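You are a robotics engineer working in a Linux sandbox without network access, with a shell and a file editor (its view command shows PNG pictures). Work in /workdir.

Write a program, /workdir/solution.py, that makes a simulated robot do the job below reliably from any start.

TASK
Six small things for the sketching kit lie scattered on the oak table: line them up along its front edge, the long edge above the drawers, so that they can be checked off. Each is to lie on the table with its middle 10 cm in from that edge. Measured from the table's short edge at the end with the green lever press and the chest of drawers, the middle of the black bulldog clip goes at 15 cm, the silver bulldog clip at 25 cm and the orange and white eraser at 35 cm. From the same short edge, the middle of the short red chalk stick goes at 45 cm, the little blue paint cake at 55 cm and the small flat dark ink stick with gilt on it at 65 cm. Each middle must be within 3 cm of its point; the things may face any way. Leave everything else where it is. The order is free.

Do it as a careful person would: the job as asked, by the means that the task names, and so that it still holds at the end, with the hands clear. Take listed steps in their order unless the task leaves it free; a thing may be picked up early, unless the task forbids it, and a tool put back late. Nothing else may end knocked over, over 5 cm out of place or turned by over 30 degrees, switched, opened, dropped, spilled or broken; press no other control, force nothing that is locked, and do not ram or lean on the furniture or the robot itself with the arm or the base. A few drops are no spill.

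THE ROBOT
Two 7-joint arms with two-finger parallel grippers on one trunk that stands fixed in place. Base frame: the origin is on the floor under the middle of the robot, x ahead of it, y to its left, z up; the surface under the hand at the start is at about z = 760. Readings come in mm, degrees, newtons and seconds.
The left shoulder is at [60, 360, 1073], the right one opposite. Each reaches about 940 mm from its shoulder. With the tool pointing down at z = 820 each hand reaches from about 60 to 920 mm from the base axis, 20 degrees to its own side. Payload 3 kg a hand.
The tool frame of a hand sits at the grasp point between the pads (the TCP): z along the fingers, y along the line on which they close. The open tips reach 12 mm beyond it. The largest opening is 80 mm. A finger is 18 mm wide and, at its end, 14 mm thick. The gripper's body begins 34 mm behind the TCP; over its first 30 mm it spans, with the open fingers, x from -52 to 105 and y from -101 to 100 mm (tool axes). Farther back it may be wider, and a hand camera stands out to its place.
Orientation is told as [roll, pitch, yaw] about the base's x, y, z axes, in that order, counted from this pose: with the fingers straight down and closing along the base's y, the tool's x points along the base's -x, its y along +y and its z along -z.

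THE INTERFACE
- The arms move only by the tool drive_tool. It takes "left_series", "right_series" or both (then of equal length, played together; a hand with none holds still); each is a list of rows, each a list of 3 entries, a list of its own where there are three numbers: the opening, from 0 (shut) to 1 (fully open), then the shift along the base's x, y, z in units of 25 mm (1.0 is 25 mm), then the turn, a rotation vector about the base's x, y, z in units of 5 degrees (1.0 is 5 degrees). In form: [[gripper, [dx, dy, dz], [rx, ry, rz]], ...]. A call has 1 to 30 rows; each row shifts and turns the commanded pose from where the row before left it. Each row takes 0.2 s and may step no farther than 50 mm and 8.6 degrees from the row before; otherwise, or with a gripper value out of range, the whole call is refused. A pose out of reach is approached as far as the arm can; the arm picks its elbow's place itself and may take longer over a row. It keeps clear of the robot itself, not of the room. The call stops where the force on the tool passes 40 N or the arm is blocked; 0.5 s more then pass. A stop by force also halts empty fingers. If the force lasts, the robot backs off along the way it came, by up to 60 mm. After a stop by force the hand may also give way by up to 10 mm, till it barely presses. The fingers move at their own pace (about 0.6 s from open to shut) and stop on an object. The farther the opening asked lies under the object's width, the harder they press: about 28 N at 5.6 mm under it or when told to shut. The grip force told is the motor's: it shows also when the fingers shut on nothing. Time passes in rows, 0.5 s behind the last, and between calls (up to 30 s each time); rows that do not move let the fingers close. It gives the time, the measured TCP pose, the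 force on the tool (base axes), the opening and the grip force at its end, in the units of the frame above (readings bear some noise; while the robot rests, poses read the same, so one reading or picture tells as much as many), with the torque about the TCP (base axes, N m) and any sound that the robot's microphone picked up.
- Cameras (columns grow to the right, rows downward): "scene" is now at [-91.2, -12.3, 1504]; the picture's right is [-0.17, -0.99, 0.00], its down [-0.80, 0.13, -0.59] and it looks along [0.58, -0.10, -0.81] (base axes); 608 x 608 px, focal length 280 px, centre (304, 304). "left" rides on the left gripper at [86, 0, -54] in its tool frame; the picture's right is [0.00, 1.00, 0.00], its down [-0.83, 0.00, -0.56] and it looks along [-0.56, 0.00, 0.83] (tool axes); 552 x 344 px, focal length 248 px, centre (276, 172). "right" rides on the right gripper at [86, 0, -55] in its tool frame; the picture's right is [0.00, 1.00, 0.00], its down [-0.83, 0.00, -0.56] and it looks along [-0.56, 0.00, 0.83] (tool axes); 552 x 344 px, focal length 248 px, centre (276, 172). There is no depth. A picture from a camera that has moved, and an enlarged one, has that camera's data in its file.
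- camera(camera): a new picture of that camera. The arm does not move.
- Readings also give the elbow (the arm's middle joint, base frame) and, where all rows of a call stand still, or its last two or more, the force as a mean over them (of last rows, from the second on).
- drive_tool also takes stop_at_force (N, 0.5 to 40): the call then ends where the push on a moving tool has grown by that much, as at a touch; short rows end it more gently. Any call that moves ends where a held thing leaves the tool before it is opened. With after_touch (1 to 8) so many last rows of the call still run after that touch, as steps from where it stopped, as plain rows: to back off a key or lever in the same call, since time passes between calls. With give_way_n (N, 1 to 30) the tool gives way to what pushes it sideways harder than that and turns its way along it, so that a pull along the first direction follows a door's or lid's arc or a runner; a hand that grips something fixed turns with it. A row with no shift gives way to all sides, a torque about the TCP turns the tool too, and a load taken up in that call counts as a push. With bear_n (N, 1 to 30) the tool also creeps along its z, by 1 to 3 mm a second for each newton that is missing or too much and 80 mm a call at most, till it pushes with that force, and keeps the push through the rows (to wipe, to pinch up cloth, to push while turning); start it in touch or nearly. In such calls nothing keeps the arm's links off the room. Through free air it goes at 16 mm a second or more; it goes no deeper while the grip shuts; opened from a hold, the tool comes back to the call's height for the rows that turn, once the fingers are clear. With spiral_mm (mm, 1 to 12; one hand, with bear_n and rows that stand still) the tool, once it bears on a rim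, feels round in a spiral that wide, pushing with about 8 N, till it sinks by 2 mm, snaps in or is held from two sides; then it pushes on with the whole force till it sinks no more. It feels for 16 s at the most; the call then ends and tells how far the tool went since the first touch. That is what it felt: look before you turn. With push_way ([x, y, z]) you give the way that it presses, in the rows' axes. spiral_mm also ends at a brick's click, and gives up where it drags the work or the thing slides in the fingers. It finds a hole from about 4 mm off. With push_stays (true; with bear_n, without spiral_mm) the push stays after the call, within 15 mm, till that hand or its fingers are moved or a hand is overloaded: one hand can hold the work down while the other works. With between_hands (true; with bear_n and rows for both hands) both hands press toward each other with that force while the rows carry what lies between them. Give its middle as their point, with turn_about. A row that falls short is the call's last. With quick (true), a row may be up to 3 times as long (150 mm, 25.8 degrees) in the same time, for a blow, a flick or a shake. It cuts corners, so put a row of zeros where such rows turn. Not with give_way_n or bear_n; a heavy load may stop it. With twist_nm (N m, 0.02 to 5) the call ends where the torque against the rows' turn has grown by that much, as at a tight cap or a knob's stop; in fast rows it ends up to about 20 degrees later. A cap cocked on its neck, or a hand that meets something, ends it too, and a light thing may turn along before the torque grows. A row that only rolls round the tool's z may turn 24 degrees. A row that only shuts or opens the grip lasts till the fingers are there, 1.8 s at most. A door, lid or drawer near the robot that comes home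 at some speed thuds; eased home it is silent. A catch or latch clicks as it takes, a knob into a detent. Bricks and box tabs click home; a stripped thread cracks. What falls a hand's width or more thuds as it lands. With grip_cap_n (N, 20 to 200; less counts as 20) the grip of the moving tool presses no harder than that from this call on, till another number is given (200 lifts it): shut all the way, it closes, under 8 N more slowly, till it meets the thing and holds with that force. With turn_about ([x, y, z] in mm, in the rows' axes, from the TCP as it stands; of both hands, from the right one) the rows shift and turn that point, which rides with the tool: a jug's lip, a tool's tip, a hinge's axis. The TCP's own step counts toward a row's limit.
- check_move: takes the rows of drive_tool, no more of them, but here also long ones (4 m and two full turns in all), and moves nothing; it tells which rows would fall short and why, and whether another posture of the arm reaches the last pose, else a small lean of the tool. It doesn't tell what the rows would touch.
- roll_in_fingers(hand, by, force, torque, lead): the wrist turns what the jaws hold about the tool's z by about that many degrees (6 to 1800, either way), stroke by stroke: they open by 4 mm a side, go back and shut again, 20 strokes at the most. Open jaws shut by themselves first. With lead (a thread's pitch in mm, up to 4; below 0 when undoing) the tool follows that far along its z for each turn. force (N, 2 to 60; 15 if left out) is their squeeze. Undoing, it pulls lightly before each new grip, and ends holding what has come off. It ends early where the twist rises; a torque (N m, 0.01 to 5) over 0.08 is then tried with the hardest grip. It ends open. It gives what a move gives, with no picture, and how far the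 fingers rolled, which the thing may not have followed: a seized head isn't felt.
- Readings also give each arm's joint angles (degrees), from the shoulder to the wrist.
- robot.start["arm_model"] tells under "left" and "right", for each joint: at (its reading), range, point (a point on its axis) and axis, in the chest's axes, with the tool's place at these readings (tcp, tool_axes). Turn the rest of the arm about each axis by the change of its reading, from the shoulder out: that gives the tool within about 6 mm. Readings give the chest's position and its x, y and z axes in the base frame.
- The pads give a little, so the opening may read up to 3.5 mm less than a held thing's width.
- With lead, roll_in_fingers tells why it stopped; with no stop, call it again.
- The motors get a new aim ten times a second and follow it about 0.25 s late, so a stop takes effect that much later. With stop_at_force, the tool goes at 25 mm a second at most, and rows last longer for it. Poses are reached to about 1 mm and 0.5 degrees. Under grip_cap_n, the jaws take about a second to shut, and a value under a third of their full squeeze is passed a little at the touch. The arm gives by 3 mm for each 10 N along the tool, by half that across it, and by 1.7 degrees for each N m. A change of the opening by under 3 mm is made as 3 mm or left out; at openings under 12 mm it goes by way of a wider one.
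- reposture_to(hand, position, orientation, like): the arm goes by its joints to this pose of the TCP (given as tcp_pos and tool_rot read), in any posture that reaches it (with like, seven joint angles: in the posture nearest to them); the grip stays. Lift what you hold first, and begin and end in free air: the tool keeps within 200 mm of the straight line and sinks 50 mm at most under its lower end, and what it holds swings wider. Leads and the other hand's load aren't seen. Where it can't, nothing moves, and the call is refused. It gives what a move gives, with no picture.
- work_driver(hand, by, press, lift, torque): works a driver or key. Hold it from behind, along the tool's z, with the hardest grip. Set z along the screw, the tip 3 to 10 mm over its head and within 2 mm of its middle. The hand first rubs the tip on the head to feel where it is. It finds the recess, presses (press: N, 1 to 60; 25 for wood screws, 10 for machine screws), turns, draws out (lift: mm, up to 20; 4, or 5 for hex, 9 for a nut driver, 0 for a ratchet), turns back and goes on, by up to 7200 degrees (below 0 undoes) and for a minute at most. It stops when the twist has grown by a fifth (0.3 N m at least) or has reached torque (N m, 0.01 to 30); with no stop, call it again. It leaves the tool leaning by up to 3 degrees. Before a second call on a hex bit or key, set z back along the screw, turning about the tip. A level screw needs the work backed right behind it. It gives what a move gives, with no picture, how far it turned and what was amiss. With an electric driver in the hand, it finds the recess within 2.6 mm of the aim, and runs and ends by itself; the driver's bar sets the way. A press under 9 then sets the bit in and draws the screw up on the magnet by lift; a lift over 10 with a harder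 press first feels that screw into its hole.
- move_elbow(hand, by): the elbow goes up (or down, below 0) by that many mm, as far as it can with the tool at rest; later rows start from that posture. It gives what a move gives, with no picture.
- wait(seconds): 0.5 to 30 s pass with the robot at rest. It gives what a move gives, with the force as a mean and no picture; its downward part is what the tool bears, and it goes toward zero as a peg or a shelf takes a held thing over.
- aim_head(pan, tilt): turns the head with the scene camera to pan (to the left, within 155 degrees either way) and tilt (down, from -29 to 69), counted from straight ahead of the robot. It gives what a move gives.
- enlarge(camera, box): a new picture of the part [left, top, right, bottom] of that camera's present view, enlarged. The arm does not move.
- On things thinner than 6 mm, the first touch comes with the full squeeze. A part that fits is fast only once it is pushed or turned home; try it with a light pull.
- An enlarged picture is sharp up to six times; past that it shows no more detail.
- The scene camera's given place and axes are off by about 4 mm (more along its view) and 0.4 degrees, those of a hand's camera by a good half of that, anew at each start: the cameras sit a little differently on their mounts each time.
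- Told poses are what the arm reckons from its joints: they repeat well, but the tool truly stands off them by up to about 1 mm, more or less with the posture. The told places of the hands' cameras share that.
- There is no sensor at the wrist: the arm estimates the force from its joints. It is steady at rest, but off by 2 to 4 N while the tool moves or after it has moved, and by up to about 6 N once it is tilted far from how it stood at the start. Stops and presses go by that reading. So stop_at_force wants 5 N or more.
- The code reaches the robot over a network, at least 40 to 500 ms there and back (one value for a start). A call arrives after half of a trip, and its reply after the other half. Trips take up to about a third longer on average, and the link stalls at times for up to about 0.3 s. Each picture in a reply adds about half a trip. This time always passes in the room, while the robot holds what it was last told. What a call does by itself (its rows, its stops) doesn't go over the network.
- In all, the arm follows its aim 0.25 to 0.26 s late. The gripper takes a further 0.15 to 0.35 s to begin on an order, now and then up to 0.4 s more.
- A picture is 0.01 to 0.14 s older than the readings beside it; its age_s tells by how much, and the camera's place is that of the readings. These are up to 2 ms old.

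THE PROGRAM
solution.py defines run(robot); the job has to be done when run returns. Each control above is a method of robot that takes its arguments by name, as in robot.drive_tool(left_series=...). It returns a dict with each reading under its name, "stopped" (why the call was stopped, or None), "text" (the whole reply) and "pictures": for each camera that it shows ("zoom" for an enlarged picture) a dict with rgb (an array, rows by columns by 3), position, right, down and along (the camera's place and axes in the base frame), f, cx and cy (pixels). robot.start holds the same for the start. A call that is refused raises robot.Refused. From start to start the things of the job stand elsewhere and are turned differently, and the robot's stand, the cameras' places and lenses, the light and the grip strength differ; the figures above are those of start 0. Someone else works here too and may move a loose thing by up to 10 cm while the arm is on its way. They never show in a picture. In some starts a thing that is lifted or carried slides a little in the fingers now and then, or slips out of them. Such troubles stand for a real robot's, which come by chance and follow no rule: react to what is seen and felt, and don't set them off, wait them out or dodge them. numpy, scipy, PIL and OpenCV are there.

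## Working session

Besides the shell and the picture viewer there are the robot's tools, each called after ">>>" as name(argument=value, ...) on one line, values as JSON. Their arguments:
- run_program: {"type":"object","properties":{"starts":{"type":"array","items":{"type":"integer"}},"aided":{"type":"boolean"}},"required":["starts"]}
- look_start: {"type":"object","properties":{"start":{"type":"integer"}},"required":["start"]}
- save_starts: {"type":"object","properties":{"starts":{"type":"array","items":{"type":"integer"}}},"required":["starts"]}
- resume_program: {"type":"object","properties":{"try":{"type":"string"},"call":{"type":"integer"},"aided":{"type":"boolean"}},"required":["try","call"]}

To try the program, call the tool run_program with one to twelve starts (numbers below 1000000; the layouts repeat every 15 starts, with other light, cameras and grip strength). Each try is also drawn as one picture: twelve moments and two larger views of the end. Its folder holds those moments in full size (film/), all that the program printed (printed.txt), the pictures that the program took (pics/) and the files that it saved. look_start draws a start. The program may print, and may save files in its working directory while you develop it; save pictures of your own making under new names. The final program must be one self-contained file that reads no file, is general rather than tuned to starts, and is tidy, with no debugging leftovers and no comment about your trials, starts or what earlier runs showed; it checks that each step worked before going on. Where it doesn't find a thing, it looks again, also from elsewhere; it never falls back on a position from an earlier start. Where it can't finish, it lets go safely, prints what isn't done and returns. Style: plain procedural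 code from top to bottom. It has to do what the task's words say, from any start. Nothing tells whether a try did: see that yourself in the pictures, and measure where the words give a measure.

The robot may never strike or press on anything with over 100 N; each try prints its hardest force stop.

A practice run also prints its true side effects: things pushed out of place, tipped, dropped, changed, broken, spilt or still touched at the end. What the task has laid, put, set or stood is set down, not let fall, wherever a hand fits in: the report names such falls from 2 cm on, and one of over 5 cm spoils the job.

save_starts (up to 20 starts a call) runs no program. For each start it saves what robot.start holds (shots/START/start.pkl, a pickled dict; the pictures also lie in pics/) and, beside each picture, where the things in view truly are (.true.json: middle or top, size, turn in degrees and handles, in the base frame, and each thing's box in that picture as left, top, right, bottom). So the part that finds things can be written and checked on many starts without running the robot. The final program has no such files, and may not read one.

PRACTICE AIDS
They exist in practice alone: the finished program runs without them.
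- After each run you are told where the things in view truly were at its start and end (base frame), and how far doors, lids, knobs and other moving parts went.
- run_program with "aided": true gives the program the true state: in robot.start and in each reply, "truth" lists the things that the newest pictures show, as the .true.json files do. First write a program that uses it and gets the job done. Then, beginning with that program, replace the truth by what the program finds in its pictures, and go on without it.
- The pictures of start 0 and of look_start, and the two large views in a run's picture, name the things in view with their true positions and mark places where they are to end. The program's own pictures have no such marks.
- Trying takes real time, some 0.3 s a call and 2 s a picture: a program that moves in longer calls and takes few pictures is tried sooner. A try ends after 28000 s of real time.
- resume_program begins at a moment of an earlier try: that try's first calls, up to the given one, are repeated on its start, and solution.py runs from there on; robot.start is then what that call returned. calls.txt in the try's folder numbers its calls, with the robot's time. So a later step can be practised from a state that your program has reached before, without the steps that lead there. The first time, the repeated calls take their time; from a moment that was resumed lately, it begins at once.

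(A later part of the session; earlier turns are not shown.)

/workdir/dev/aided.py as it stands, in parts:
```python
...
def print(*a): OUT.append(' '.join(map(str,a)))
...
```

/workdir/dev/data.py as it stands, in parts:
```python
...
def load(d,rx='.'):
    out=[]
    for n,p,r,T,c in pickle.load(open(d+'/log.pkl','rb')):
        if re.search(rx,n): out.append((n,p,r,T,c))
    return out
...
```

>>> run_program(starts=[54,55,56,57,58,59,60,61,62,63,66,67])

```text
start 54: the program ran to its end; ended at 321 s after 180 calls; force stops 0; side effects: none; picture: runs/022_start54/film.png
truly, at the start (base frame, mm): oak table front strip top [425.0, 300.0, 760.0], turned -90.0 degrees; bulldog clip middle [476.0, -452.0, 765.0], turned 54.0 degrees; eraser middle [482.0, 16.0, 766.0], turned -90.0 degrees; red chalk middle [340.0, -6.0, 764.0], turned -90.0 degrees; cobalt blue cake middle [494.0, 133.0, 764.0], turned 42.0 degrees; gilt ink stick middle [644.0, 158.0, 764.0], turned -90.0 degrees; embosser lever middle [667.0, -360.0, 969.0], turned to -0.0 degrees (shut 0.0, open 50.0); blotted card middle [608.0, -390.0, 761.0], turned -87.0 degrees; bulldog clip jaw middle [474.0, -455.0, 771.0], turned to -0.0 degrees (shut 0.0, open 32.0); embossing die middle [732.0, -360.0, 817.0], slid to 0.0 (shut 0.0, open 12.0); bulldog clip jaw middle [419.0, -269.0, 771.0], turned to -0.0 degrees (shut 0.0, open 32.0); quill pen middle [634.0, 289.0, 763.0], turned -91.0 degrees; brown pencil stub middle [646.0, 283.0, 762.0], turned -92.0 degrees; fine red brush middle [659.0, 289.0, 761.0], turned -91.0 degrees; small presentation card middle [705.0, -210.0, 761.0], turned -84.0 degrees; slate inkstone middle [700.0, 65.0, 770.0], turned -90.0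 degrees
truly, at the end (base frame, mm): bulldog clip middle [397.0, -348.0, 765.0], turned -1.0 degrees; oak table front strip top [425.0, 300.0, 760.0], turned -90.0 degrees; bulldog clip middle [399.0, -248.0, 765.0], turned 0.0 degrees; eraser middle [398.0, -149.0, 766.0], turned -180.0 degrees; red chalk middle [399.0, -49.0, 764.0], turned -89.0 degrees; cobalt blue cake middle [397.0, 53.0, 764.0], turned 0.0 degrees; gilt ink stick middle [397.0, 152.0, 764.0], turned -90.0 degrees; embosser lever middle [667.0, -360.0, 969.0], turned to -0.0 degrees (shut 0.0, open 50.0); bulldog clip jaw middle [394.0, -348.0, 771.0], turned to -0.0 degrees (shut 0.0, open 32.0); bulldog clip jaw middle [396.0, -248.0, 771.0], turned to -0.0 degrees (shut 0.0, open 32.0); blotted card middle [608.0, -390.0, 761.0], turned -87.0 degrees; quill pen middle [634.0, 289.0, 763.0], turned -91.0 degrees; watercolour block middle [632.0, 585.0, 765.0], turned -87.0 degrees; brown pencil stub middle [646.0, 283.0, 762.0], turned -92.0 degrees; embossing die middle [732.0, -360.0, 817.0], slid to 0.0 (shut 0.0, open 12.0); fine red brush middle [659.0, 289.0, 761.0], turned -91.0 degrees
truly, parts that move: embosser lever turns from 0 (shut) to 50 (open) degrees: -0 at the start, -0 to -0 on the way, -0 at the end; bulldog clip jaw turns from 0 (shut) to 32 (open) degrees: -0 at the start, -0 to -0 on the way, -0 at the end; embossing die slides from 0 (shut) to 12 (open) mm: 0 at the start, 0 to 0 on the way, 0 at the end; bulldog clip jaw turns from 0 (shut) to 32 (open) degrees: -0 at the start, -0 to -0 on the way, -0 at the end; supply drawer slides from 0 (shut) to 320 (open) mm: 0 at the start, 0 to 0 on the way, 0 at the end; bulldog clip jaw turns from 0 (shut) to 32 (open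) degrees: -0 at the start, -0 to -0 on the way, -0 at the end; bulldog clip jaw turns from 0 (shut) to 32 (open) degrees: -0 at the start, -0 to -0 on the way, -0 at the end; bulldog clip jaw turns from 0 (shut) to 32 (open) degrees: -0 at the start, -0 to -0 on the way, -0 at the end
All six things are lined up.

start 55: the program ran to its end; ended at 294 s after 147 calls; force stops 0; side effects: none; picture: runs/022_start55/film.png
truly, at the start (base frame, mm): bulldog clip middle [469.0, -147.0, 765.0], turned -145.0 degrees; oak table front strip top [425.0, 400.0, 760.0], turned -90.0 degrees; bulldog clip middle [495.0, -215.0, 765.0], turned -155.0 degrees; eraser middle [479.0, 216.0, 766.0], turned -90.0 degrees; red chalk middle [446.0, 132.0, 764.0], turned -90.0 degrees; cobalt blue cake middle [536.0, 202.0, 764.0], turned -112.0 degrees; gilt ink stick middle [614.0, 283.0, 764.0], turned -90.0 degrees; embosser lever middle [667.0, -260.0, 969.0], turned to -0.0 degrees (shut 0.0, open 50.0); bulldog clip jaw middle [498.0, -214.0, 771.0], turned to -0.0 degrees (shut 0.0, open 32.0); bulldog clip jaw middle [472.0, -146.0, 771.0], turned to -0.0 degrees (shut 0.0, open 32.0); blotted card middle [608.0, -290.0, 761.0], turned -87.0 degrees; embossing die middle [732.0, -260.0, 817.0], slid to 0.0 (shut 0.0, open 12.0); quill pen middle [634.0, 389.0, 763.0], turned -91.0 degrees; brown pencil stub middle [646.0, 383.0, 762.0], turned -92.0 degrees; fine red brush middle [659.0, 389.0, 761.0], turned -91.0 degrees; dip pen middle [675.0, 378.0, 764.0], turned -90.0 degrees
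truly, at the end (base frame, mm): bulldog clip middle [399.0, -249.0, 765.0], turned -179.0 degrees; oak table front strip top [425.0, 400.0, 760.0], turned -90.0 degrees; bulldog clip middle [398.0, -147.0, 765.0], turned -180.0 degrees; eraser middle [398.0, -48.0, 766.0], turned 0.0 degrees; red chalk middle [397.0, 51.0, 764.0], turned -92.0 degrees; cobalt blue cake middle [399.0, 152.0, 764.0], turned 0.0 degrees; gilt ink stick middle [398.0, 250.0, 764.0], turned -90.0 degrees; embosser lever middle [667.0, -260.0, 969.0], turned to -0.0 degrees (shut 0.0, open 50.0); bulldog clip jaw middle [402.0, -249.0, 771.0], turned to -0.0 degrees (shut 0.0, open 32.0); quill pen middle [634.0, 389.0, 763.0], turned -91.0 degrees; blotted card middle [608.0, -290.0, 761.0], turned -87.0 degrees; brown pencil stub middle [646.0, 383.0, 762.0], turned -92.0 degrees; bulldog clip jaw middle [401.0, -147.0, 771.0], turned to -0.0 degrees (shut 0.0, open 32.0); fine red brush middle [659.0, 389.0, 761.0], turned -91.0 degrees; dip pen middle [675.0, 378.0, 764.0], turned -90.0 degrees
truly, parts that move: embosser lever turns from 0 (shut) to 50 (open) degrees: -0 at the start, -0 to -0 on the way, -0 at the end; bulldog clip jaw turns from 0 (shut) to 32 (open) degrees: -0 at the start, -0 to -0 on the way, -0 at the end; bulldog clip jaw turns from 0 (shut) to 32 (open) degrees: -0 at the start, -0 to -0 on the way, -0 at the end; embossing die slides from 0 (shut) to 12 (open) mm: 0 at the start, 0 to 0 on the way, 0 at the end; supply drawer slides from 0 (shut) to 320 (open) mm: 0 at the start, 0 to 0 on the way, 0 at the end; bulldog clip jaw turns from 0 (shut) to 32 (open) degrees: -0 at the start, -0 to -0 on the way, -0 at the end; bulldog clip jaw turns from 0 (shut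) to 32 (open) degrees: -0 at the start, -0 to -0 on the way, -0 at the end; bulldog clip jaw turns from 0 (shut) to 32 (open) degrees: -0 at the start, -0 to -0 on the way, -0 at the end
All six things are lined up.

start 56: the program ran to its end; ended at 290 s after 148 calls; force stops 0; side effects: none; picture: runs/022_start56/film.png
truly, at the start (base frame, mm): bulldog clip middle [504.0, -125.0, 765.0], turned -155.0 degrees; oak table front strip top [425.0, 350.0, 760.0], turned -90.0 degrees; bulldog clip middle [512.0, -233.0, 765.0], turned 87.0 degrees; eraser middle [519.0, 164.0, 766.0], turned -90.0 degrees; red chalk middle [429.0, 85.0, 764.0], turned -90.0 degrees; cobalt blue cake middle [450.0, 195.0, 764.0], turned 89.0 degrees; gilt ink stick middle [609.0, 246.0, 764.0], turned -90.0 degrees; embosser lever middle [667.0, -310.0, 969.0], turned to -0.0 degrees (shut 0.0, open 50.0); bulldog clip jaw middle [512.0, -236.0, 771.0], turned to -0.0 degrees (shut 0.0, open 32.0); blotted card middle [608.0, -340.0, 761.0], turned -87.0 degrees; embossing die middle [732.0, -310.0, 817.0], slid to 0.0 (shut 0.0, open 12.0); bulldog clip jaw middle [507.0, -124.0, 771.0], turned to -0.0 degrees (shut 0.0, open 32.0); slate inkstone middle [700.0, 115.0, 770.0], turned -90.0 degrees; quill pen middle [634.0, 339.0, 763.0], turned -91.0 degrees; brown pencil stub middle [646.0, 333.0, 762.0], turned -92.0 degrees; small presentation card middle [705.0, -160.0, 761.0], turned -84.0 degrees
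truly, at the end (base frame, mm): bulldog clip middle [400.0, -302.0, 765.0], turned 179.0 degrees; oak table front strip top [425.0, 350.0, 760.0], turned -90.0 degrees; bulldog clip middle [397.0, -200.0, 765.0], turned 0.0 degrees; eraser middle [394.0, -101.0, 766.0], turned 0.0 degrees; red chalk middle [400.0, -2.0, 764.0], turned -90.0 degrees; cobalt blue cake middle [399.0, 97.0, 764.0], turned -180.0 degrees; gilt ink stick middle [399.0, 198.0, 764.0], turned -91.0 degrees; embosser lever middle [667.0, -310.0, 969.0], turned to -0.0 degrees (shut 0.0, open 50.0); bulldog clip jaw middle [403.0, -302.0, 771.0], turned to -0.0 degrees (shut 0.0, open 32.0); bulldog clip jaw middle [394.0, -200.0, 771.0], turned to -0.0 degrees (shut 0.0, open 32.0); blotted card middle [608.0, -340.0, 761.0], turned -87.0 degrees; quill pen middle [634.0, 339.0, 763.0], turned -91.0 degrees; brown pencil stub middle [646.0, 333.0, 762.0], turned -92.0 degrees; fine red brush middle [659.0, 339.0, 761.0], turned -91.0 degrees; dip pen middle [675.0, 328.0, 764.0], turned -90.0 degrees
truly, parts that move: embosser lever turns from 0 (shut) to 50 (open) degrees: -0 at the start, -0 to -0 on the way, -0 at the end; bulldog clip jaw turns from 0 (shut) to 32 (open) degrees: -0 at the start, -0 to -0 on the way, -0 at the end; embossing die slides from 0 (shut) to 12 (open) mm: 0 at the start, 0 to 0 on the way, 0 at the end; bulldog clip jaw turns from 0 (shut) to 32 (open) degrees: -0 at the start, -0 to -0 on the way, -0 at the end; bulldog clip jaw turns from 0 (shut) to 32 (open) degrees: -0 at the start, -0 to -0 on the way, -0 at the end; supply drawer slides from 0 (shut) to 320 (open) mm: 0 at the start, 0 to 0 on the way, 0 at the end; bulldog clip jaw turns from 0 (shut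) to 32 (open) degrees: -0 at the start, -0 to -0 on the way, -0 at the end; bulldog clip jaw turns from 0 (shut) to 32 (open) degrees: -0 at the start, -0 to -0 on the way, -0 at the end
All six things are lined up.

start 57: the program ran to its end; ended at 277 s after 148 calls; force stops 0; side effects: none; picture: runs/022_start57/film.png
truly, at the start (base frame, mm): bulldog clip middle [523.0, -140.0, 765.0], turned -87.0 degrees; oak table front strip top [425.0, 350.0, 760.0], turned -90.0 degrees; bulldog clip middle [477.0, -211.0, 765.0], turned -157.0 degrees; eraser middle [540.0, 27.0, 766.0], turned -90.0 degrees; red chalk middle [462.0, 88.0, 764.0], turned -90.0 degrees; cobalt blue cake middle [464.0, 207.0, 764.0], turned -174.0 degrees; gilt ink stick middle [735.0, 239.0, 764.0], turned -90.0 degrees; embosser lever middle [667.0, -310.0, 969.0], turned to -0.0 degrees (shut 0.0, open 50.0); quill pen middle [634.0, 339.0, 763.0], turned -91.0 degrees; brown pencil stub middle [646.0, 333.0, 762.0], turned -92.0 degrees; fine red brush middle [659.0, 339.0, 761.0], turned -91.0 degrees; dip pen middle [675.0, 328.0, 764.0], turned -90.0 degrees; slant palette middle [726.0, 333.0, 772.0], turned -90.0 degrees; gamboge lump middle [736.0, 320.0, 776.0], turned -90.0 degrees; brass hook middle [789.0, 339.0, 812.0], turned to -0.0 degrees (shut 0.0, open 80.0); wooden cover middle [725.0, 331.0, 763.0], turned -90.0 degrees
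truly, at the end (base frame, mm): bulldog clip middle [400.0, -299.0, 765.0], turned -180.0 degrees; oak table front strip top [425.0, 350.0, 760.0], turned -90.0 degrees; bulldog clip middle [399.0, -200.0, 765.0], turned -180.0 degrees; eraser middle [400.0, -99.0, 766.0], turned -180.0 degrees; red chalk middle [397.0, 2.0, 764.0], turned -90.0 degrees; cobalt blue cake middle [399.0, 95.0, 764.0], turned 180.0 degrees; gilt ink stick middle [400.0, 200.0, 764.0], turned -90.0 degrees; embosser lever middle [667.0, -310.0, 969.0], turned to -0.0 degrees (shut 0.0, open 50.0); bulldog clip jaw middle [403.0, -299.0, 771.0], turned to -0.0 degrees (shut 0.0, open 32.0); bulldog clip jaw middle [402.0, -200.0, 771.0], turned to -0.0 degrees (shut 0.0, open 32.0); blotted card middle [608.0, -340.0, 761.0], turned -87.0 degrees; quill pen middle [634.0, 339.0, 763.0], turned -91.0 degrees; brown pencil stub middle [646.0, 333.0, 762.0], turned -92.0 degrees; fine red brush middle [659.0, 339.0, 761.0], turned -91.0 degrees; dip pen middle [675.0, 328.0, 764.0], turned -90.0 degrees
truly, parts that move: embosser lever turns from 0 (shut) to 50 (open) degrees: -0 at the start, -0 to -0 on the way, -0 at the end; brass hook turns from 0 (shut) to 80 (open) degrees: -0 at the start, -0 to -0 on the way, -0 at the end; bulldog clip jaw turns from 0 (shut) to 32 (open) degrees: -0 at the start, -0 to -0 on the way, -0 at the end; bulldog clip jaw turns from 0 (shut) to 32 (open) degrees: -0 at the start, -0 to -0 on the way, -0 at the end; embossing die slides from 0 (shut) to 12 (open) mm: 0 at the start, 0 to 0 on the way, 0 at the end; supply drawer slides from 0 (shut) to 320 (open) mm: 0 at the start, 0 to 0 on the way, 0 at the end; bulldog clip jaw turns from 0 (shut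) to 32 (open) degrees: -0 at the start, -0 to -0 on the way, -0 at the end; bulldog clip jaw turns from 0 (shut) to 32 (open) degrees: -0 at the start, -0 to -0 on the way, -0 at the end
All six things are lined up.

start 58: the program ran to its end; ended at 270 s after 148 calls; force stops 0; side effects: none; picture: runs/022_start58/film.png
truly, at the start (base frame, mm): bulldog clip middle [551.0, -89.0, 765.0], turned -41.0 degrees; oak table front strip top [475.0, 350.0, 760.0], turned -90.0 degrees; bulldog clip middle [546.0, -299.0, 765.0], turned -70.0 degrees; eraser middle [589.0, 19.0, 766.0], turned -90.0 degrees; red chalk middle [465.0, 151.0, 764.0], turned -90.0 degrees; cobalt blue cake middle [516.0, 221.0, 764.0], turned -42.0 degrees; gilt ink stick middle [800.0, 238.0, 764.0], turned -90.0 degrees; embosser lever middle [717.0, -310.0, 969.0], turned to -0.0 degrees (shut 0.0, open 50.0); bulldog clip jaw middle [545.0, -296.0, 771.0], turned to -0.0 degrees (shut 0.0, open 32.0); bulldog clip jaw middle [549.0, -87.0, 771.0], turned to -0.0 degrees (shut 0.0, open 32.0); blotted card middle [658.0, -340.0, 761.0], turned -87.0 degrees; embossing die middle [782.0, -310.0, 817.0], slid to 0.0 (shut 0.0, open 12.0); small presentation card middle [755.0, -160.0, 761.0], turned -84.0 degrees; trial card middle [665.0, -35.0, 761.0], turned -94.0 degrees; slate inkstone middle [750.0, 115.0, 770.0], turned -90.0 degrees; quill pen middle [684.0, 339.0, 763.0], turned -91.0 degrees
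truly, at the end (base frame, mm): bulldog clip middle [448.0, -300.0, 765.0], turned 0.0 degrees; oak table front strip top [475.0, 350.0, 760.0], turned -90.0 degrees; bulldog clip middle [451.0, -201.0, 765.0], turned -1.0 degrees; eraser middle [451.0, -101.0, 766.0], turned -180.0 degrees; red chalk middle [452.0, 0.0, 764.0], turned -91.0 degrees; cobalt blue cake middle [449.0, 99.0, 764.0], turned 0.0 degrees; gilt ink stick middle [451.0, 201.0, 764.0], turned -90.0 degrees; bulldog clip jaw middle [445.0, -300.0, 771.0], turned to -0.0 degrees (shut 0.0, open 32.0); embosser lever middle [717.0, -310.0, 969.0], turned to -0.0 degrees (shut 0.0, open 50.0); bulldog clip jaw middle [448.0, -201.0, 771.0], turned to -0.0 degrees (shut 0.0, open 32.0); blotted card middle [658.0, -340.0, 761.0], turned -87.0 degrees; quill pen middle [684.0, 339.0, 763.0], turned -91.0 degrees
truly, parts that move: embosser lever turns from 0 (shut) to 50 (open) degrees: -0 at the start, -0 to -0 on the way, -0 at the end; bulldog clip jaw turns from 0 (shut) to 32 (open) degrees: -0 at the start, -0 to -0 on the way, -0 at the end; bulldog clip jaw turns from 0 (shut) to 32 (open) degrees: -0 at the start, -0 to -0 on the way, -0 at the end; embossing die slides from 0 (shut) to 12 (open) mm: 0 at the start, 0 to 0 on the way, 0 at the end; bulldog clip jaw turns from 0 (shut) to 32 (open) degrees: -0 at the start, -0 to -0 on the way, -0 at the end; supply drawer slides from 0 (shut) to 320 (open) mm: 0 at the start, 0 to 0 on the way, 0 at the end; right ribbon tab turns from 0 (shut) to 50 (open) degrees: -1 at the start, -1 to -1 on the way, -1 at the end; bulldog clip jaw turns from 0 (shut) to 32 (open) degrees: -0 at the start, -0 to -0 on the way, -0 at the end
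All six things are lined up.

start 59: the program ran to its end; ended at 340 s after 178 calls; force stops 0; side effects: none; picture: runs/022_start59/film.png
truly, at the start (base frame, mm): bulldog clip middle [482.0, -207.0, 765.0], turned 96.0 degrees; oak table front strip top [475.0, 300.0, 760.0], turned -90.0 degrees; bulldog clip middle [534.0, -335.0, 765.0], turned -138.0 degrees; eraser middle [599.0, 30.0, 766.0], turned -90.0 degrees; red chalk middle [597.0, -157.0, 764.0], turned -90.0 degrees; cobalt blue cake middle [538.0, 85.0, 764.0], turned -51.0 degrees; gilt ink stick middle [735.0, 158.0, 764.0], turned -90.0 degrees; slate inkstone middle [750.0, 65.0, 770.0], turned -90.0 degrees; right ribbon tab middle [778.0, 216.0, 763.0], turned to -1.0 degrees (shut 0.0, open 50.0); brown pencil stub middle [696.0, 283.0, 762.0], turned -92.0 degrees; quill pen middle [684.0, 289.0, 763.0], turned -91.0 degrees; fine red brush middle [709.0, 289.0, 761.0], turned -91.0 degrees; dip pen middle [725.0, 278.0, 764.0], turned -90.0 degrees; gamboge lump middle [786.0, 270.0, 776.0], turned -90.0 degrees; slant palette middle [776.0, 283.0, 772.0], turned -90.0 degrees; wooden cover middle [775.0, 281.0, 763.0], turned -90.0 degrees
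truly, at the end (base frame, mm): oak table front strip top [475.0, 300.0, 760.0], turned -90.0 degrees; bulldog clip middle [451.0, -249.0, 765.0], turned 180.0 degrees; eraser middle [449.0, -149.0, 766.0], turned -180.0 degrees; red chalk middle [451.0, -49.0, 764.0], turned -89.0 degrees; cobalt blue cake middle [451.0, 56.0, 764.0], turned 0.0 degrees; gilt ink stick middle [449.0, 152.0, 764.0], turned -90.0 degrees; bulldog clip jaw middle [449.0, -349.0, 771.0], turned to -0.0 degrees (shut 0.0, open 32.0); embosser lever middle [717.0, -360.0, 969.0], turned to -0.0 degrees (shut 0.0, open 50.0); bulldog clip jaw middle [454.0, -249.0, 771.0], turned to -0.0 degrees (shut 0.0, open 32.0); blotted card middle [658.0, -390.0, 761.0], turned -87.0 degrees
truly, parts that move: right ribbon tab turns from 0 (shut) to 50 (open) degrees: -1 at the start, -1 to -1 on the way, -1 at the end; bulldog clip jaw turns from 0 (shut) to 32 (open) degrees: -0 at the start, -0 to -0 on the way, -0 at the end; bulldog clip jaw turns from 0 (shut) to 32 (open) degrees: -0 at the start, -0 to -0 on the way, -0 at the end; embosser lever turns from 0 (shut) to 50 (open) degrees: -0 at the start, -0 to -0 on the way, -0 at the end; embossing die slides from 0 (shut) to 12 (open) mm: 0 at the start, 0 to 0 on the way, 0 at the end; supply drawer slides from 0 (shut) to 320 (open) mm: 0 at the start, 0 to 0 on the way, 0 at the end; bulldog clip jaw turns from 0 (shut) to 32 (open) degrees: -0 at the start, -0 to -0 on the way, -0 at the end; bulldog clip jaw turns from 0 (shut) to 32 (open) degrees: -0 at the start, -0 to -0 on the way, -0 at the end
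All six things are lined up.

start 60: the program ran to its end; ended at 315 s after 148 calls; force stops 0; side effects: none; picture: runs/022_start60/film.png
truly, at the start (base frame, mm): bulldog clip middle [527.0, -161.0, 765.0], turned -137.0 degrees; oak table front strip top [525.0, 400.0, 760.0], turned -90.0 degrees; bulldog clip middle [607.0, -361.0, 765.0], turned -133.0 degrees; eraser middle [562.0, 102.0, 766.0], turned -90.0 degrees; red chalk middle [595.0, 118.0, 764.0], turned -90.0 degrees; cobalt blue cake middle [619.0, 257.0, 764.0], turned -47.0 degrees; gilt ink stick middle [884.0, 274.0, 764.0], turned -90.0 degrees; embosser lever middle [767.0, -260.0, 969.0], turned to -0.0 degrees (shut 0.0, open 50.0); bulldog clip jaw middle [530.0, -159.0, 771.0], turned to -0.0 degrees (shut 0.0, open 32.0); bulldog clip jaw middle [609.0, -358.0, 771.0], turned to -0.0 degrees (shut 0.0, open 32.0); blotted card middle [708.0, -290.0, 761.0], turned -87.0 degrees; quill pen middle [734.0, 389.0, 763.0], turned -91.0 degrees; brown pencil stub middle [746.0, 383.0, 762.0], turned -92.0 degrees; fine red brush middle [759.0, 389.0, 761.0], turned -91.0 degrees; dip pen middle [775.0, 378.0, 764.0], turned -90.0 degrees; embossing die middle [832.0, -260.0, 817.0], slid to 0.0 (shut 0.0, open 12.0)
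truly, at the end (base frame, mm): bulldog clip middle [499.0, -251.0, 765.0], turned 180.0 degrees; oak table front strip top [525.0, 400.0, 760.0], turned -90.0 degrees; bulldog clip middle [497.0, -150.0, 765.0], turned 179.0 degrees; eraser middle [497.0, -50.0, 766.0], turned -90.0 degrees; red chalk middle [498.0, 50.0, 764.0], turned -92.0 degrees; cobalt blue cake middle [497.0, 149.0, 764.0], turned 1.0 degrees; gilt ink stick middle [496.0, 249.0, 764.0], turned -90.0 degrees; bulldog clip jaw middle [502.0, -251.0, 771.0], turned to -0.0 degrees (shut 0.0, open 32.0); bulldog clip jaw middle [500.0, -150.0, 771.0], turned to -0.0 degrees (shut 0.0, open 32.0); embosser lever middle [767.0, -260.0, 969.0], turned to -0.0 degrees (shut 0.0, open 50.0)
truly, parts that move: embosser lever turns from 0 (shut) to 50 (open) degrees: -0 at the start, -0 to -0 on the way, -0 at the end; bulldog clip jaw turns from 0 (shut) to 32 (open) degrees: -0 at the start, -0 to -0 on the way, -0 at the end; bulldog clip jaw turns from 0 (shut) to 32 (open) degrees: -0 at the start, -0 to -0 on the way, -0 at the end; embossing die slides from 0 (shut) to 12 (open) mm: 0 at the start, 0 to 0 on the way, 0 at the end; supply drawer slides from 0 (shut) to 320 (open) mm: 0 at the start, 0 to 0 on the way, 0 at the end; bulldog clip jaw turns from 0 (shut) to 32 (open) degrees: -0 at the start, -0 to -0 on the way, -0 at the end; bulldog clip jaw turns from 0 (shut) to 32 (open) degrees: -0 at the start, -0 to -0 on the way, -0 at the end; bulldog clip jaw turns from 0 (shut) to 32 (open) degrees: -0 at the start, -0 to -0 on the way, -0 at the end
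All six things are lined up.

start 61: the program ran to its end; ended at 313 s after 181 calls; force stops 0; side effects: none; picture: runs/022_start61/film.png
truly, at the start (base frame, mm): bulldog clip middle [497.0, -87.0, 765.0], turned 52.0 degrees; oak table front strip top [475.0, 450.0, 760.0], turned -90.0 degrees; bulldog clip middle [488.0, -290.0, 765.0], turned -81.0 degrees; eraser middle [553.0, 162.0, 766.0], turned -90.0 degrees; red chalk middle [525.0, 163.0, 764.0], turned -90.0 degrees; cobalt blue cake middle [513.0, 315.0, 764.0], turned 33.0 degrees; gilt ink stick middle [777.0, 336.0, 764.0], turned -90.0 degrees; bulldog clip jaw middle [495.0, -90.0, 771.0], turned to -0.0 degrees (shut 0.0, open 32.0); bulldog clip jaw middle [488.0, -287.0, 771.0], turned to -0.0 degrees (shut 0.0, open 32.0); quill pen middle [684.0, 439.0, 763.0], turned -91.0 degrees; brown pencil stub middle [696.0, 433.0, 762.0], turned -92.0 degrees; fine red brush middle [709.0, 439.0, 761.0], turned -91.0 degrees; dip pen middle [725.0, 428.0, 764.0], turned -90.0 degrees; blotted card middle [658.0, -240.0, 761.0], turned -87.0 degrees; slate inkstone middle [750.0, 215.0, 770.0], turned -90.0 degrees; right ribbon tab middle [778.0, 366.0, 763.0], turned to -1.0 degrees (shut 0.0, open 50.0)
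truly, at the end (base frame, mm): bulldog clip middle [450.0, -198.0, 765.0], turned 0.0 degrees; oak table front strip top [475.0, 450.0, 760.0], turned -90.0 degrees; bulldog clip middle [451.0, -97.0, 765.0], turned -180.0 degrees; eraser middle [452.0, 3.0, 766.0], turned -90.0 degrees; red chalk middle [449.0, 103.0, 764.0], turned -89.0 degrees; cobalt blue cake middle [452.0, 201.0, 764.0], turned 1.0 degrees; gilt ink stick middle [453.0, 305.0, 764.0], turned -90.0 degrees; bulldog clip jaw middle [447.0, -198.0, 771.0], turned to -0.0 degrees (shut 0.0, open 32.0); embosser lever middle [717.0, -210.0, 969.0], turned to -0.0 degrees (shut 0.0, open 50.0); quill pen middle [684.0, 439.0, 763.0], turned -91.0 degrees; brown pencil stub middle [696.0, 433.0, 762.0], turned -92.0 degrees
truly, parts that move: bulldog clip jaw turns from 0 (shut) to 32 (open) degrees: -0 at the start, -0 to -0 on the way, -0 at the end; bulldog clip jaw turns from 0 (shut) to 32 (open) degrees: -0 at the start, -0 to -0 on the way, -0 at the end; right ribbon tab turns from 0 (shut) to 50 (open) degrees: -1 at the start, -1 to -1 on the way, -1 at the end; embossing die slides from 0 (shut) to 12 (open) mm: 0 at the start, 0 to 0 on the way, 0 at the end; supply drawer slides from 0 (shut) to 320 (open) mm: 0 at the start, 0 to 0 on the way, 0 at the end; bulldog clip jaw turns from 0 (shut) to 32 (open) degrees: -0 at the start, -0 to -0 on the way, -0 at the end; embosser lever turns from 0 (shut) to 50 (open) degrees: -0 at the start, -0 to -0 on the way, -0 at the end; bulldog clip jaw turns from 0 (shut) to 32 (open) degrees: -0 at the start, -0 to -0 on the way, -0 at the end
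All six things are lined up.

start 62: the program ran to its end; ended at 407 s after 218 calls; force stops 0; side effects: none; picture: runs/022_start62/film.png
truly, at the start (base frame, mm): bulldog clip middle [519.0, -190.0, 765.0], turned -45.0 degrees; oak table front strip top [525.0, 350.0, 760.0], turned -90.0 degrees; bulldog clip middle [605.0, -274.0, 765.0], turned 171.0 degrees; eraser middle [636.0, 42.0, 766.0], turned -90.0 degrees; red chalk middle [477.0, 113.0, 764.0], turned -90.0 degrees; cobalt blue cake middle [551.0, 185.0, 764.0], turned 64.0 degrees; gilt ink stick middle [824.0, 254.0, 764.0], turned -90.0 degrees; bulldog clip jaw middle [608.0, -274.0, 771.0], turned to -0.0 degrees (shut 0.0, open 32.0); quill pen middle [734.0, 339.0, 763.0], turned -91.0 degrees; bulldog clip jaw middle [517.0, -188.0, 771.0], turned to -0.0 degrees (shut 0.0, open 32.0); brown pencil stub middle [746.0, 333.0, 762.0], turned -92.0 degrees; embosser lever middle [767.0, -310.0, 969.0], turned to -0.0 degrees (shut 0.0, open 50.0); fine red brush middle [759.0, 339.0, 761.0], turned -91.0 degrees; dip pen middle [775.0, 328.0, 764.0], turned -90.0 degrees; slant palette middle [826.0, 333.0, 772.0], turned -90.0 degrees; wooden cover middle [825.0, 331.0, 763.0], turned -90.0 degrees
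truly, at the end (base frame, mm): bulldog clip middle [499.0, -300.0, 765.0], turned 0.0 degrees; oak table front strip top [525.0, 350.0, 760.0], turned -90.0 degrees; bulldog clip middle [500.0, -200.0, 765.0], turned 179.0 degrees; eraser middle [498.0, -99.0, 766.0], turned 0.0 degrees; red chalk middle [496.0, 2.0, 764.0], turned -90.0 degrees; cobalt blue cake middle [498.0, 102.0, 764.0], turned 0.0 degrees; gilt ink stick middle [496.0, 202.0, 764.0], turned -90.0 degrees; bulldog clip jaw middle [496.0, -300.0, 771.0], turned to -0.0 degrees (shut 0.0, open 32.0); bulldog clip jaw middle [503.0, -200.0, 771.0], turned to -0.0 degrees (shut 0.0, open 32.0); embosser lever middle [767.0, -310.0, 969.0], turned to -0.0 degrees (shut 0.0, open 50.0)
truly, parts that move: bulldog clip jaw turns from 0 (shut) to 32 (open) degrees: -0 at the start, -0 to -0 on the way, -0 at the end; bulldog clip jaw turns from 0 (shut) to 32 (open) degrees: -0 at the start, -0 to -0 on the way, -0 at the end; embosser lever turns from 0 (shut) to 50 (open) degrees: -0 at the start, -0 to -0 on the way, -0 at the end; embossing die slides from 0 (shut) to 12 (open) mm: 0 at the start, 0 to 0 on the way, 0 at the end; supply drawer slides from 0 (shut) to 320 (open) mm: 0 at the start, 0 to 0 on the way, 0 at the end; bulldog clip jaw turns from 0 (shut) to 32 (open) degrees: -0 at the start, -0 to -0 on the way, -0 at the end; right ribbon tab turns from 0 (shut) to 50 (open) degrees: -1 at the start, -1.4 to -1 on the way, -1.4 at the end; bulldog clip jaw turns from 0 (shut) to 32 (open) degrees: -0 at the start, -0 to -0 on the way, -0 at the end
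All six things are lined up.

start 63: the program ran to its end; ended at 433 s after 230 calls; force stops 0; side effects: none; picture: runs/022_start63/film.png
truly, at the start (base frame, mm): bulldog clip middle [520.0, -114.0, 765.0], turned -124.0 degrees; oak table front strip top [475.0, 350.0, 760.0], turned -90.0 degrees; bulldog clip middle [539.0, -343.0, 765.0], turned -27.0 degrees; eraser middle [599.0, 44.0, 766.0], turned -90.0 degrees; red chalk middle [571.0, -45.0, 764.0], turned -90.0 degrees; cobalt blue cake middle [562.0, 103.0, 764.0], turned 57.0 degrees; gilt ink stick middle [768.0, 225.0, 764.0], turned -90.0 degrees; embosser lever middle [717.0, -310.0, 969.0], turned to -0.0 degrees (shut 0.0, open 50.0); bulldog clip jaw middle [536.0, -342.0, 771.0], turned to -0.0 degrees (shut 0.0, open 32.0); bulldog clip jaw middle [522.0, -111.0, 771.0], turned to -0.0 degrees (shut 0.0, open 32.0); blotted card middle [658.0, -340.0, 761.0], turned -87.0 degrees; quill pen middle [684.0, 339.0, 763.0], turned -91.0 degrees; brown pencil stub middle [696.0, 333.0, 762.0], turned -92.0 degrees; embossing die middle [782.0, -310.0, 817.0], slid to 0.0 (shut 0.0, open 12.0); fine red brush middle [709.0, 339.0, 761.0], turned -91.0 degrees; dip pen middle [725.0, 328.0, 764.0], turned -90.0 degrees
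truly, at the end (base frame, mm): bulldog clip middle [452.0, -298.0, 765.0], turned 179.0 degrees; oak table front strip top [475.0, 350.0, 760.0], turned -90.0 degrees; bulldog clip middle [451.0, -199.0, 765.0], turned 0.0 degrees; eraser middle [448.0, -97.0, 766.0], turned 0.0 degrees; red chalk middle [450.0, 1.0, 764.0], turned -89.0 degrees; cobalt blue cake middle [448.0, 101.0, 764.0], turned 1.0 degrees; gilt ink stick middle [452.0, 200.0, 764.0], turned -91.0 degrees; bulldog clip jaw middle [455.0, -299.0, 771.0], turned to -0.0 degrees (shut 0.0, open 32.0); embosser lever middle [717.0, -310.0, 969.0], turned to -0.0 degrees (shut 0.0, open 50.0); bulldog clip jaw middle [448.0, -199.0, 771.0], turned to -0.0 degrees (shut 0.0, open 32.0); blotted card middle [658.0, -340.0, 761.0], turned -87.0 degrees; quill pen middle [684.0, 339.0, 763.0], turned -91.0 degrees
truly, parts that move: embosser lever turns from 0 (shut) to 50 (open) degrees: -0 at the start, -0 to -0 on the way, -0 at the end; bulldog clip jaw turns from 0 (shut) to 32 (open) degrees: -0 at the start, -0 to -0 on the way, -0 at the end; bulldog clip jaw turns from 0 (shut) to 32 (open) degrees: -0 at the start, -0 to -0 on the way, -0 at the end; embossing die slides from 0 (shut) to 12 (open) mm: 0 at the start, 0 to 0 on the way, 0 at the end; bulldog clip jaw turns from 0 (shut) to 32 (open) degrees: -0 at the start, -0 to -0 on the way, -0 at the end; supply drawer slides from 0 (shut) to 320 (open) mm: 0 at the start, 0 to 0 on the way, 0 at the end; bulldog clip jaw turns from 0 (shut) to 32 (open) degrees: -0 at the start, -0 to -0 on the way, -0 at the end; bulldog clip jaw turns from 0 (shut) to 32 (open) degrees: -0 at the start, -0 to -0 on the way, -0 at the end
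All six things are lined up.

start 66: the program ran to its end; ended at 331 s after 165 calls; force stops 0; side effects: none; picture: runs/022_start66/film.png
truly, at the start (base frame, mm): bulldog clip middle [624.0, -267.0, 765.0], turned -133.0 degrees; oak table front strip top [525.0, 350.0, 760.0], turned -90.0 degrees; bulldog clip middle [552.0, -385.0, 765.0], turned 34.0 degrees; eraser middle [625.0, 70.0, 766.0], turned -90.0 degrees; red chalk middle [568.0, 62.0, 764.0], turned -90.0 degrees; cobalt blue cake middle [615.0, 124.0, 764.0], turned -171.0 degrees; gilt ink stick middle [838.0, 248.0, 764.0], turned -90.0 degrees; bulldog clip jaw middle [549.0, -387.0, 771.0], turned to -0.0 degrees (shut 0.0, open 32.0); bulldog clip jaw middle [626.0, -264.0, 771.0], turned to -0.0 degrees (shut 0.0, open 32.0); blotted card middle [708.0, -340.0, 761.0], turned -87.0 degrees; embossing die middle [832.0, -310.0, 817.0], slid to 0.0 (shut 0.0, open 12.0); small presentation card middle [805.0, -160.0, 761.0], turned -84.0 degrees; trial card middle [715.0, -35.0, 761.0], turned -94.0 degrees; quill pen middle [734.0, 339.0, 763.0], turned -91.0 degrees; brown pencil stub middle [746.0, 333.0, 762.0], turned -92.0 degrees; fine red brush middle [759.0, 339.0, 761.0], turned -91.0 degrees
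truly, at the end (base frame, mm): bulldog clip middle [497.0, -297.0, 765.0], turned -180.0 degrees; oak table front strip top [525.0, 350.0, 760.0], turned -90.0 degrees; bulldog clip middle [497.0, -198.0, 765.0], turned 0.0 degrees; eraser middle [498.0, -99.0, 766.0], turned 0.0 degrees; red chalk middle [498.0, 2.0, 764.0], turned -89.0 degrees; cobalt blue cake middle [499.0, 102.0, 764.0], turned 180.0 degrees; gilt ink stick middle [499.0, 203.0, 764.0], turned -90.0 degrees; bulldog clip jaw middle [500.0, -297.0, 771.0], turned to -0.0 degrees (shut 0.0, open 32.0); bulldog clip jaw middle [494.0, -198.0, 771.0], turned to -0.0 degrees (shut 0.0, open 32.0); embosser lever middle [767.0, -310.0, 969.0], turned to -0.0 degrees (shut 0.0, open 50.0)
truly, parts that move: bulldog clip jaw turns from 0 (shut) to 32 (open) degrees: -0 at the start, -0 to -0 on the way, -0 at the end; bulldog clip jaw turns from 0 (shut) to 32 (open) degrees: -0 at the start, -0 to -0 on the way, -0 at the end; embossing die slides from 0 (shut) to 12 (open) mm: 0 at the start, 0 to 0 on the way, 0 at the end; supply drawer slides from 0 (shut) to 320 (open) mm: 0 at the start, 0 to 0 on the way, 0 at the end; embosser lever turns from 0 (shut) to 50 (open) degrees: -0 at the start, -0 to -0 on the way, -0 at the end; bulldog clip jaw turns from 0 (shut) to 32 (open) degrees: -0 at the start, -0 to -0 on the way, -0 at the end; right ribbon tab turns from 0 (shut) to 50 (open) degrees: -1 at the start, -1 to -1 on the way, -1 at the end; bulldog clip jaw turns from 0 (shut) to 32 (open) degrees: -0 at the start, -0 to -0 on the way, -0 at the end
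All six things are lined up.

start 67: the program ran to its end; ended at 287 s after 148 calls; force stops 0; side effects: none; picture: runs/022_start67/film.png
truly, at the start (base frame, mm): bulldog clip middle [606.0, -191.0, 765.0], turned 151.0 degrees; oak table front strip top [525.0, 350.0, 760.0], turned -90.0 degrees; bulldog clip middle [633.0, -376.0, 765.0], turned 17.0 degrees; eraser middle [627.0, 108.0, 766.0], turned -90.0 degrees; red chalk middle [591.0, 51.0, 764.0], turned -90.0 degrees; cobalt blue cake middle [629.0, 172.0, 764.0], turned -90.0 degrees; gilt ink stick middle [828.0, 241.0, 764.0], turned -90.0 degrees; embosser lever middle [767.0, -310.0, 969.0], turned to -0.0 degrees (shut 0.0, open 50.0); quill pen middle [734.0, 339.0, 763.0], turned -91.0 degrees; slate inkstone middle [800.0, 115.0, 770.0], turned -90.0 degrees; brown pencil stub middle [746.0, 333.0, 762.0], turned -92.0 degrees; bulldog clip jaw middle [609.0, -193.0, 771.0], turned to -0.0 degrees (shut 0.0, open 32.0); fine red brush middle [759.0, 339.0, 761.0], turned -91.0 degrees; bulldog clip jaw middle [630.0, -376.0, 771.0], turned to -0.0 degrees (shut 0.0, open 32.0); dip pen middle [775.0, 328.0, 764.0], turned -90.0 degrees; trial card middle [715.0, -35.0, 761.0], turned -94.0 degrees
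truly, at the end (base frame, mm): bulldog clip middle [494.0, -300.0, 765.0], turned -180.0 degrees; oak table front strip top [525.0, 350.0, 760.0], turned -90.0 degrees; bulldog clip middle [498.0, -201.0, 765.0], turned 0.0 degrees; eraser middle [492.0, -100.0, 766.0], turned 1.0 degrees; red chalk middle [494.0, 0.0, 764.0], turned -91.0 degrees; cobalt blue cake middle [490.0, 100.0, 764.0], turned 0.0 degrees; gilt ink stick middle [493.0, 199.0, 764.0], turned -89.0 degrees; bulldog clip jaw middle [497.0, -300.0, 771.0], turned to -0.0 degrees (shut 0.0, open 32.0); bulldog clip jaw middle [495.0, -201.0, 771.0], turned to -0.0 degrees (shut 0.0, open 32.0); embosser lever middle [767.0, -310.0, 969.0], turned to -0.0 degrees (shut 0.0, open 50.0)
truly, parts that move: embosser lever turns from 0 (shut) to 50 (open) degrees: -0 at the start, -0 to -0 on the way, -0 at the end; bulldog clip jaw turns from 0 (shut) to 32 (open) degrees: -0 at the start, -0 to -0 on the way, -0 at the end; bulldog clip jaw turns from 0 (shut) to 32 (open) degrees: -0 at the start, -0 to -0 on the way, -0 at the end; embossing die slides from 0 (shut) to 12 (open) mm: 0 at the start, 0 to 0 on the way, 0 at the end; bulldog clip jaw turns from 0 (shut) to 32 (open) degrees: -0 at the start, -0 to -0 on the way, -0 at the end; supply drawer slides from 0 (shut) to 320 (open) mm: 0 at the start, 0 to 0 on the way, 0 at the end; bulldog clip jaw turns from 0 (shut) to 32 (open) degrees: -0 at the start, -0 to -0 on the way, -0 at the end; bulldog clip jaw turns from 0 (shut) to 32 (open) degrees: -0 at the start, -0 to -0 on the way, -0 at the end
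All six things are lined up.
```

```bash
cd /workdir; python3 - <<'E'
import glob,json,numpy as np,cv2
from PIL import Image,ImageDraw
S=[54,55,56,57,58,59,60,61,62,63,66,67]
for s in (54,59,61,62,63,66):
    L=[l.split() for l in open(f'runs/022_start{s}/calls.txt')]
    t=[0]+[float(l[1]) for l in L]
    print(s,' '.join(('%.1f'%(t[i+1]-t[i]) if l[3]=='drive_tool' else {'check_move':'\n   K%s'%l[0],'camera':'c','enlarge':'e','aim_head':'HEAD'}[l[3]]) for i,l in enumerate(L) if i>=28))
print(sorted(glob.glob('runs/022_start59/pics/*'))[-6:])
E
```

```text
54 c 1.2 c 
   K32 2.6 4.6 c 1.6 3.1 1.8 6.6 1.6 1.1 1.7 1.5 c 2.5 c 2.1 c 1.2 c 
   K51 2.4 4.6 c 1.5 3.2 1.8 6.6 1.7 1.0 1.8 1.3 c 2.9 c 2.0 c 1.2 c 
   K70 3.4 4.7 c 0.9 1.2 3.4 3.3 c 1.9 c 1.2 c 
   K83 1.2 4.8 c 1.4 3.2 1.6 6.6 1.6 1.1 1.6 1.4 c 3.3 c 1.5 c 1.2 c 
   K102 1.4 4.6 c 1.2 3.2 1.7 6.7 1.5 1.0 1.4 1.8 c 3.1 3.1 c 2.2 c 1.2 c 
   K122 3.8 4.7 c 1.4 3.1 1.6 6.7 1.8 1.1 1.6 1.5 c 3.7 2.7 c 1.8 c 1.3 c 
   K142 2.2 4.8 c 1.2 3.2 1.5 6.7 1.7 1.0 1.5 2.1 c 3.7 2.9 c 2.3 c 1.2 c 
   K162 1.2 4.7 c 1.4 3.2 1.5 6.7 1.9 1.2 1.5 1.4 c 2.6 c 2.9 3.0 c 3.6
59 2.7 c 1.4 c 
   K33 3.9 4.8 c 1.7 3.2 2.1 2.9 1.3 1.4 2.9 c 3.6 c 2.5 c 1.4 c 
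   K51 3.5 4.9 c 1.4 3.1 1.9 6.7 1.9 1.2 1.7 1.5 c 2.9 c 2.5 c 1.4 c 
   K70 1.3 4.9 c 1.2 1.3 3.1 2.8 c 1.6 c 1.3 c 
   K83 2.2 4.9 c 1.4 3.2 2.1 6.7 1.7 1.3 1.7 2.0 c 2.8 c 1.6 c 1.3 c 
   K102 2.0 4.7 c 1.6 3.2 1.7 6.7 1.9 1.0 1.5 1.6 c 3.1 2.3 c 2.8 c 1.4 c 
   K122 3.1 4.6 c 1.7 3.3 1.8 6.7 1.9 1.1 1.7 1.9 c 2.5 c 2.0 c 1.4 c 
   K141 2.3 5.0 c 1.5 3.2 1.7 6.7 1.9 1.2 1.7 2.1 c 3.0 c 2.4 c 1.3 c 
   K160 1.2 4.7 c 1.4 3.3 1.7 6.7 1.9 1.1 1.7 1.4 c 2.9 c 3.1 3.1 c 3.7
61 1.6 c 1.2 c 
   K33 2.3 4.6 c 1.0 1.2 3.0 2.5 c 1.9 c 1.2 c 
   K46 1.2 4.7 c 1.4 3.2 1.3 6.6 1.8 1.1 1.6 1.3 c 2.8 c 1.8 c 1.2 c 
   K65 1.1 4.8 c 1.3 3.2 1.3 6.6 1.8 1.1 1.6 1.3 c 2.8 c 1.4 c 1.2 c 
   K84 1.8 4.5 c 1.2 3.1 1.5 6.6 1.7 1.1 1.4 1.3 c 3.2 c 1.4 c 1.2 c 
   K103 1.3 4.2 c 1.2 3.2 1.3 6.7 1.5 1.2 1.3 3.1 c 2.3 2.5 c 1.9 c 1.2 c 
   K123 2.1 4.6 c 1.5 3.1 1.6 6.6 1.7 1.2 1.5 1.4 c 2.4 c 1.6 c 1.2 c 
   K142 3.8 4.7 c 1.4 3.2 1.3 6.6 1.2 6.6 1.1 1.2 1.3 1.4 c 1.9 c 2.2 c 1.2 c 
   K163 1.1 5.0 c 1.3 3.2 1.3 6.6 1.8 1.1 1.6 1.3 c 1.8 c 3.6 2.3 c 3.1
62 2.2 c 1.3 c 
   K33 2.3 4.7 c 1.6 3.2 1.7 6.7 1.3 6.6 1.5 1.2 1.4 1.6 c 3.5 2.8 c 2.1 c 1.3 c 
   K55 1.3 4.8 c 1.5 3.2 1.6 6.7 1.7 1.0 1.6 1.5 c 2.5 c 1.7 c 1.3 c 
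   K74 2.9 4.8 c 1.3 3.3 1.6 6.7 1.8 1.3 1.7 1.4 c 3.5 2.4 c 2.1 c 1.3 c 
   K94 1.2 5.1 c 1.5 3.2 1.8 6.7 1.8 1.2 1.7 1.4 c 3.2 3.2 c 2.1 c 1.4 c 
   K114 3.7 4.8 c 1.4 3.3 1.6 6.7 1.3 6.6 1.4 1.2 1.5 1.4 c 4.8 c 1.6 c 1.3 c 
   K135 3.0 2.7 c 2.4 c 1.3 c 
   K143 1.2 4.4 c 1.6 3.2 1.9 6.6 1.8 1.3 1.6 1.4 c 2.9 c 2.4 c 1.3 c 
   K162 1.2 4.9 c 1.4 3.3 1.6 6.7 1.6 1.3 1.6 1.5 c 4.2 3.3 c 1.7 c 1.3 c 
   K182 
   K183 1.4 4.8 c 1.4 1.6 2.0 3.2 3.0 1.5 1.6 c 1.6 c 1.3 c 
   K199 1.4 4.4 c 1.3 3.2 1.7 6.7 1.8 1.2 1.5 1.9 c 2.8 2.5 c 3.4 2.8 c 3.7
63 2.5 c 1.3 c 
   K33 2.4 5.0 c 1.4 3.2 1.6 6.6 1.8 1.2 1.6 1.4 c 2.0 c 2.0 c 1.3 c 
   K52 1.6 4.4 c 1.5 3.2 1.8 6.7 1.3 6.6 1.6 1.2 1.6 1.4 c 3.5 3.4 c 2.3 c 1.3 c 
   K74 3.3 4.8 c 1.5 3.2 1.6 6.7 1.6 6.6 1.9 1.2 1.4 1.8 c 3.3 c 2.2 c 1.2 c 
   K95 1.2 4.8 c 1.5 3.2 1.7 6.7 1.8 1.2 1.6 1.4 c 2.3 c 1.8 c 1.3 c 
   K114 2.6 4.8 c 1.3 3.2 1.6 6.6 1.8 1.2 1.6 1.4 c 3.0 c 1.5 c 1.2 c 
   K133 1.4 5.4 c 1.3 3.2 1.6 6.6 1.8 1.2 1.4 2.5 c 2.9 2.2 c 2.9 c 1.3 c 
   K153 1.3 5.0 c 1.3 3.2 1.8 6.7 1.6 1.2 1.6 1.4 c 2.6 c 2.4 c 1.2 c 
   K172 1.3 4.4 c 1.4 3.2 1.6 6.7 1.9 1.2 1.6 1.5 c 2.5 c 2.2 c 1.3 c 
   K191 1.3 4.8 c 1.5 3.2 1.8 6.6 1.2 6.6 1.1 1.0 1.4 1.9 c 1.9 c 2.4 c 1.2 c 
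   K212 1.2 4.8 c 1.4 3.2 1.6 6.6 1.8 1.2 1.6 1.5 c 2.7 c 3.3 2.8 c 3.5
66 2.1 c 1.5 c 
   K33 2.4 5.1 c 1.6 3.4 2.0 6.8 2.0 1.2 1.7 1.6 c 2.3 c 2.3 c 1.5 c 
   K52 2.0 4.5 c 1.8 3.4 1.8 6.9 1.9 1.2 1.8 1.5 c 3.3 3.5 c 2.5 c 1.5 c 
   K72 3.6 4.9 c 1.7 3.4 1.7 6.9 1.8 1.3 1.8 1.6 c 3.8 c 2.3 c 1.5 c 
   K91 1.4 5.0 c 1.6 3.4 2.0 6.8 1.8 1.4 1.7 1.6 c 2.8 c 2.2 c 1.5 c 
   K110 1.3 5.0 c 1.5 3.2 1.7 7.5 2.1 1.4 1.6 1.5 c 4.0 c 1.9 c 1.6 c 
   K129 
   K130 1.6 4.8 c 1.7 1.7 2.4 3.0 3.2 1.5 1.6 c 1.8 c 1.5 c 
   K146 1.5 5.2 c 1.6 3.1 1.8 6.8 2.2 1.2 1.5 1.6 c 3.0 2.7 c 3.6 3.0 c 3.9
['runs/022_start59/pics/205_right.json', 'runs/022_start59/pics/205_right.png', 'runs/022_start59/pics/207_right.json', 'runs/022_start59/pics/207_right.png', 'runs/022_start59/pics/210_left.json', 'runs/022_start59/pics/210_left.png']
```

```bash
cd /workdir; python3 - <<'E'
import glob,json,numpy as np,cv2
S={54:(425,300),55:(425,400),56:(425,350),57:(425,350),58:(475,350),59:(475,300),60:(525,400),61:(475,450),62:(525,350),63:(475,350),66:(525,350),67:(525,350)}
rows=[]
for s,(sx,sy) in S.items():
    fs=sorted(glob.glob(f'runs/022_start{s}/pics/*.png'),key=lambda f:int(f.split('/')[-1].split('_')[0]))[-2:]
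    parts=[]
    for f,y0 in zip(fs,(sy-700,sy-400)):
        j=json.load(open(f[:-4]+'.json')); im=cv2.imread(f)
        if s==54 and not parts: print(j)
        R=np.array([j['right'],j['down'],j['along']]); P=np.array(j['position'],float)
        X,Y=np.meshgrid(sx-20+np.arange(-40,40,0.5),y0+np.arange(0,300,0.5),indexing='ij')
        c=(np.stack([X,Y,np.full_like(X,764)],-1)-P)@R.T
        parts.append(cv2.remap(im,(j['f']*c[...,0]/c[...,2]+j['cx']-.5).astype('f'),(j['f']*c[...,1]/c[...,2]+j['cy']-.5).astype('f'),cv2.INTER_LINEAR))
    r=np.hstack(parts)
    for k in range(6): cv2.circle(r,(100+200*k,80),60,(0,255,0),1)
    cv2.putText(r,str(s),(2,24),0,0.8,(255,255,255),2); rows.append(cv2.resize(r,None,fx=.6,fy=.6,interpolation=cv2.INTER_AREA))
cv2.imwrite('dev/final_rows.png',np.hstack([np.vstack(rows[:6]),np.vstack(rows[6:])]))
E
cat > solution.py <<'E'
def run(robot):
    s = robot.start
    print(s["stopped"], *[(h, s[h + "_tcp_pos"], s[h + "_opening"]) for h in ("left", "right")])
E
```

```text
{'position': [291.6, -248.8, 964.4], 'right': [-0.0006, 1.0, -0.0021], 'down': [0.8248, 0.0017, 0.5654], 'along': [0.5654, -0.0015, -0.8248], 'f': 247.6, 'cx': 276.0, 'cy': 172.0, 'age_s': 0.04}
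```

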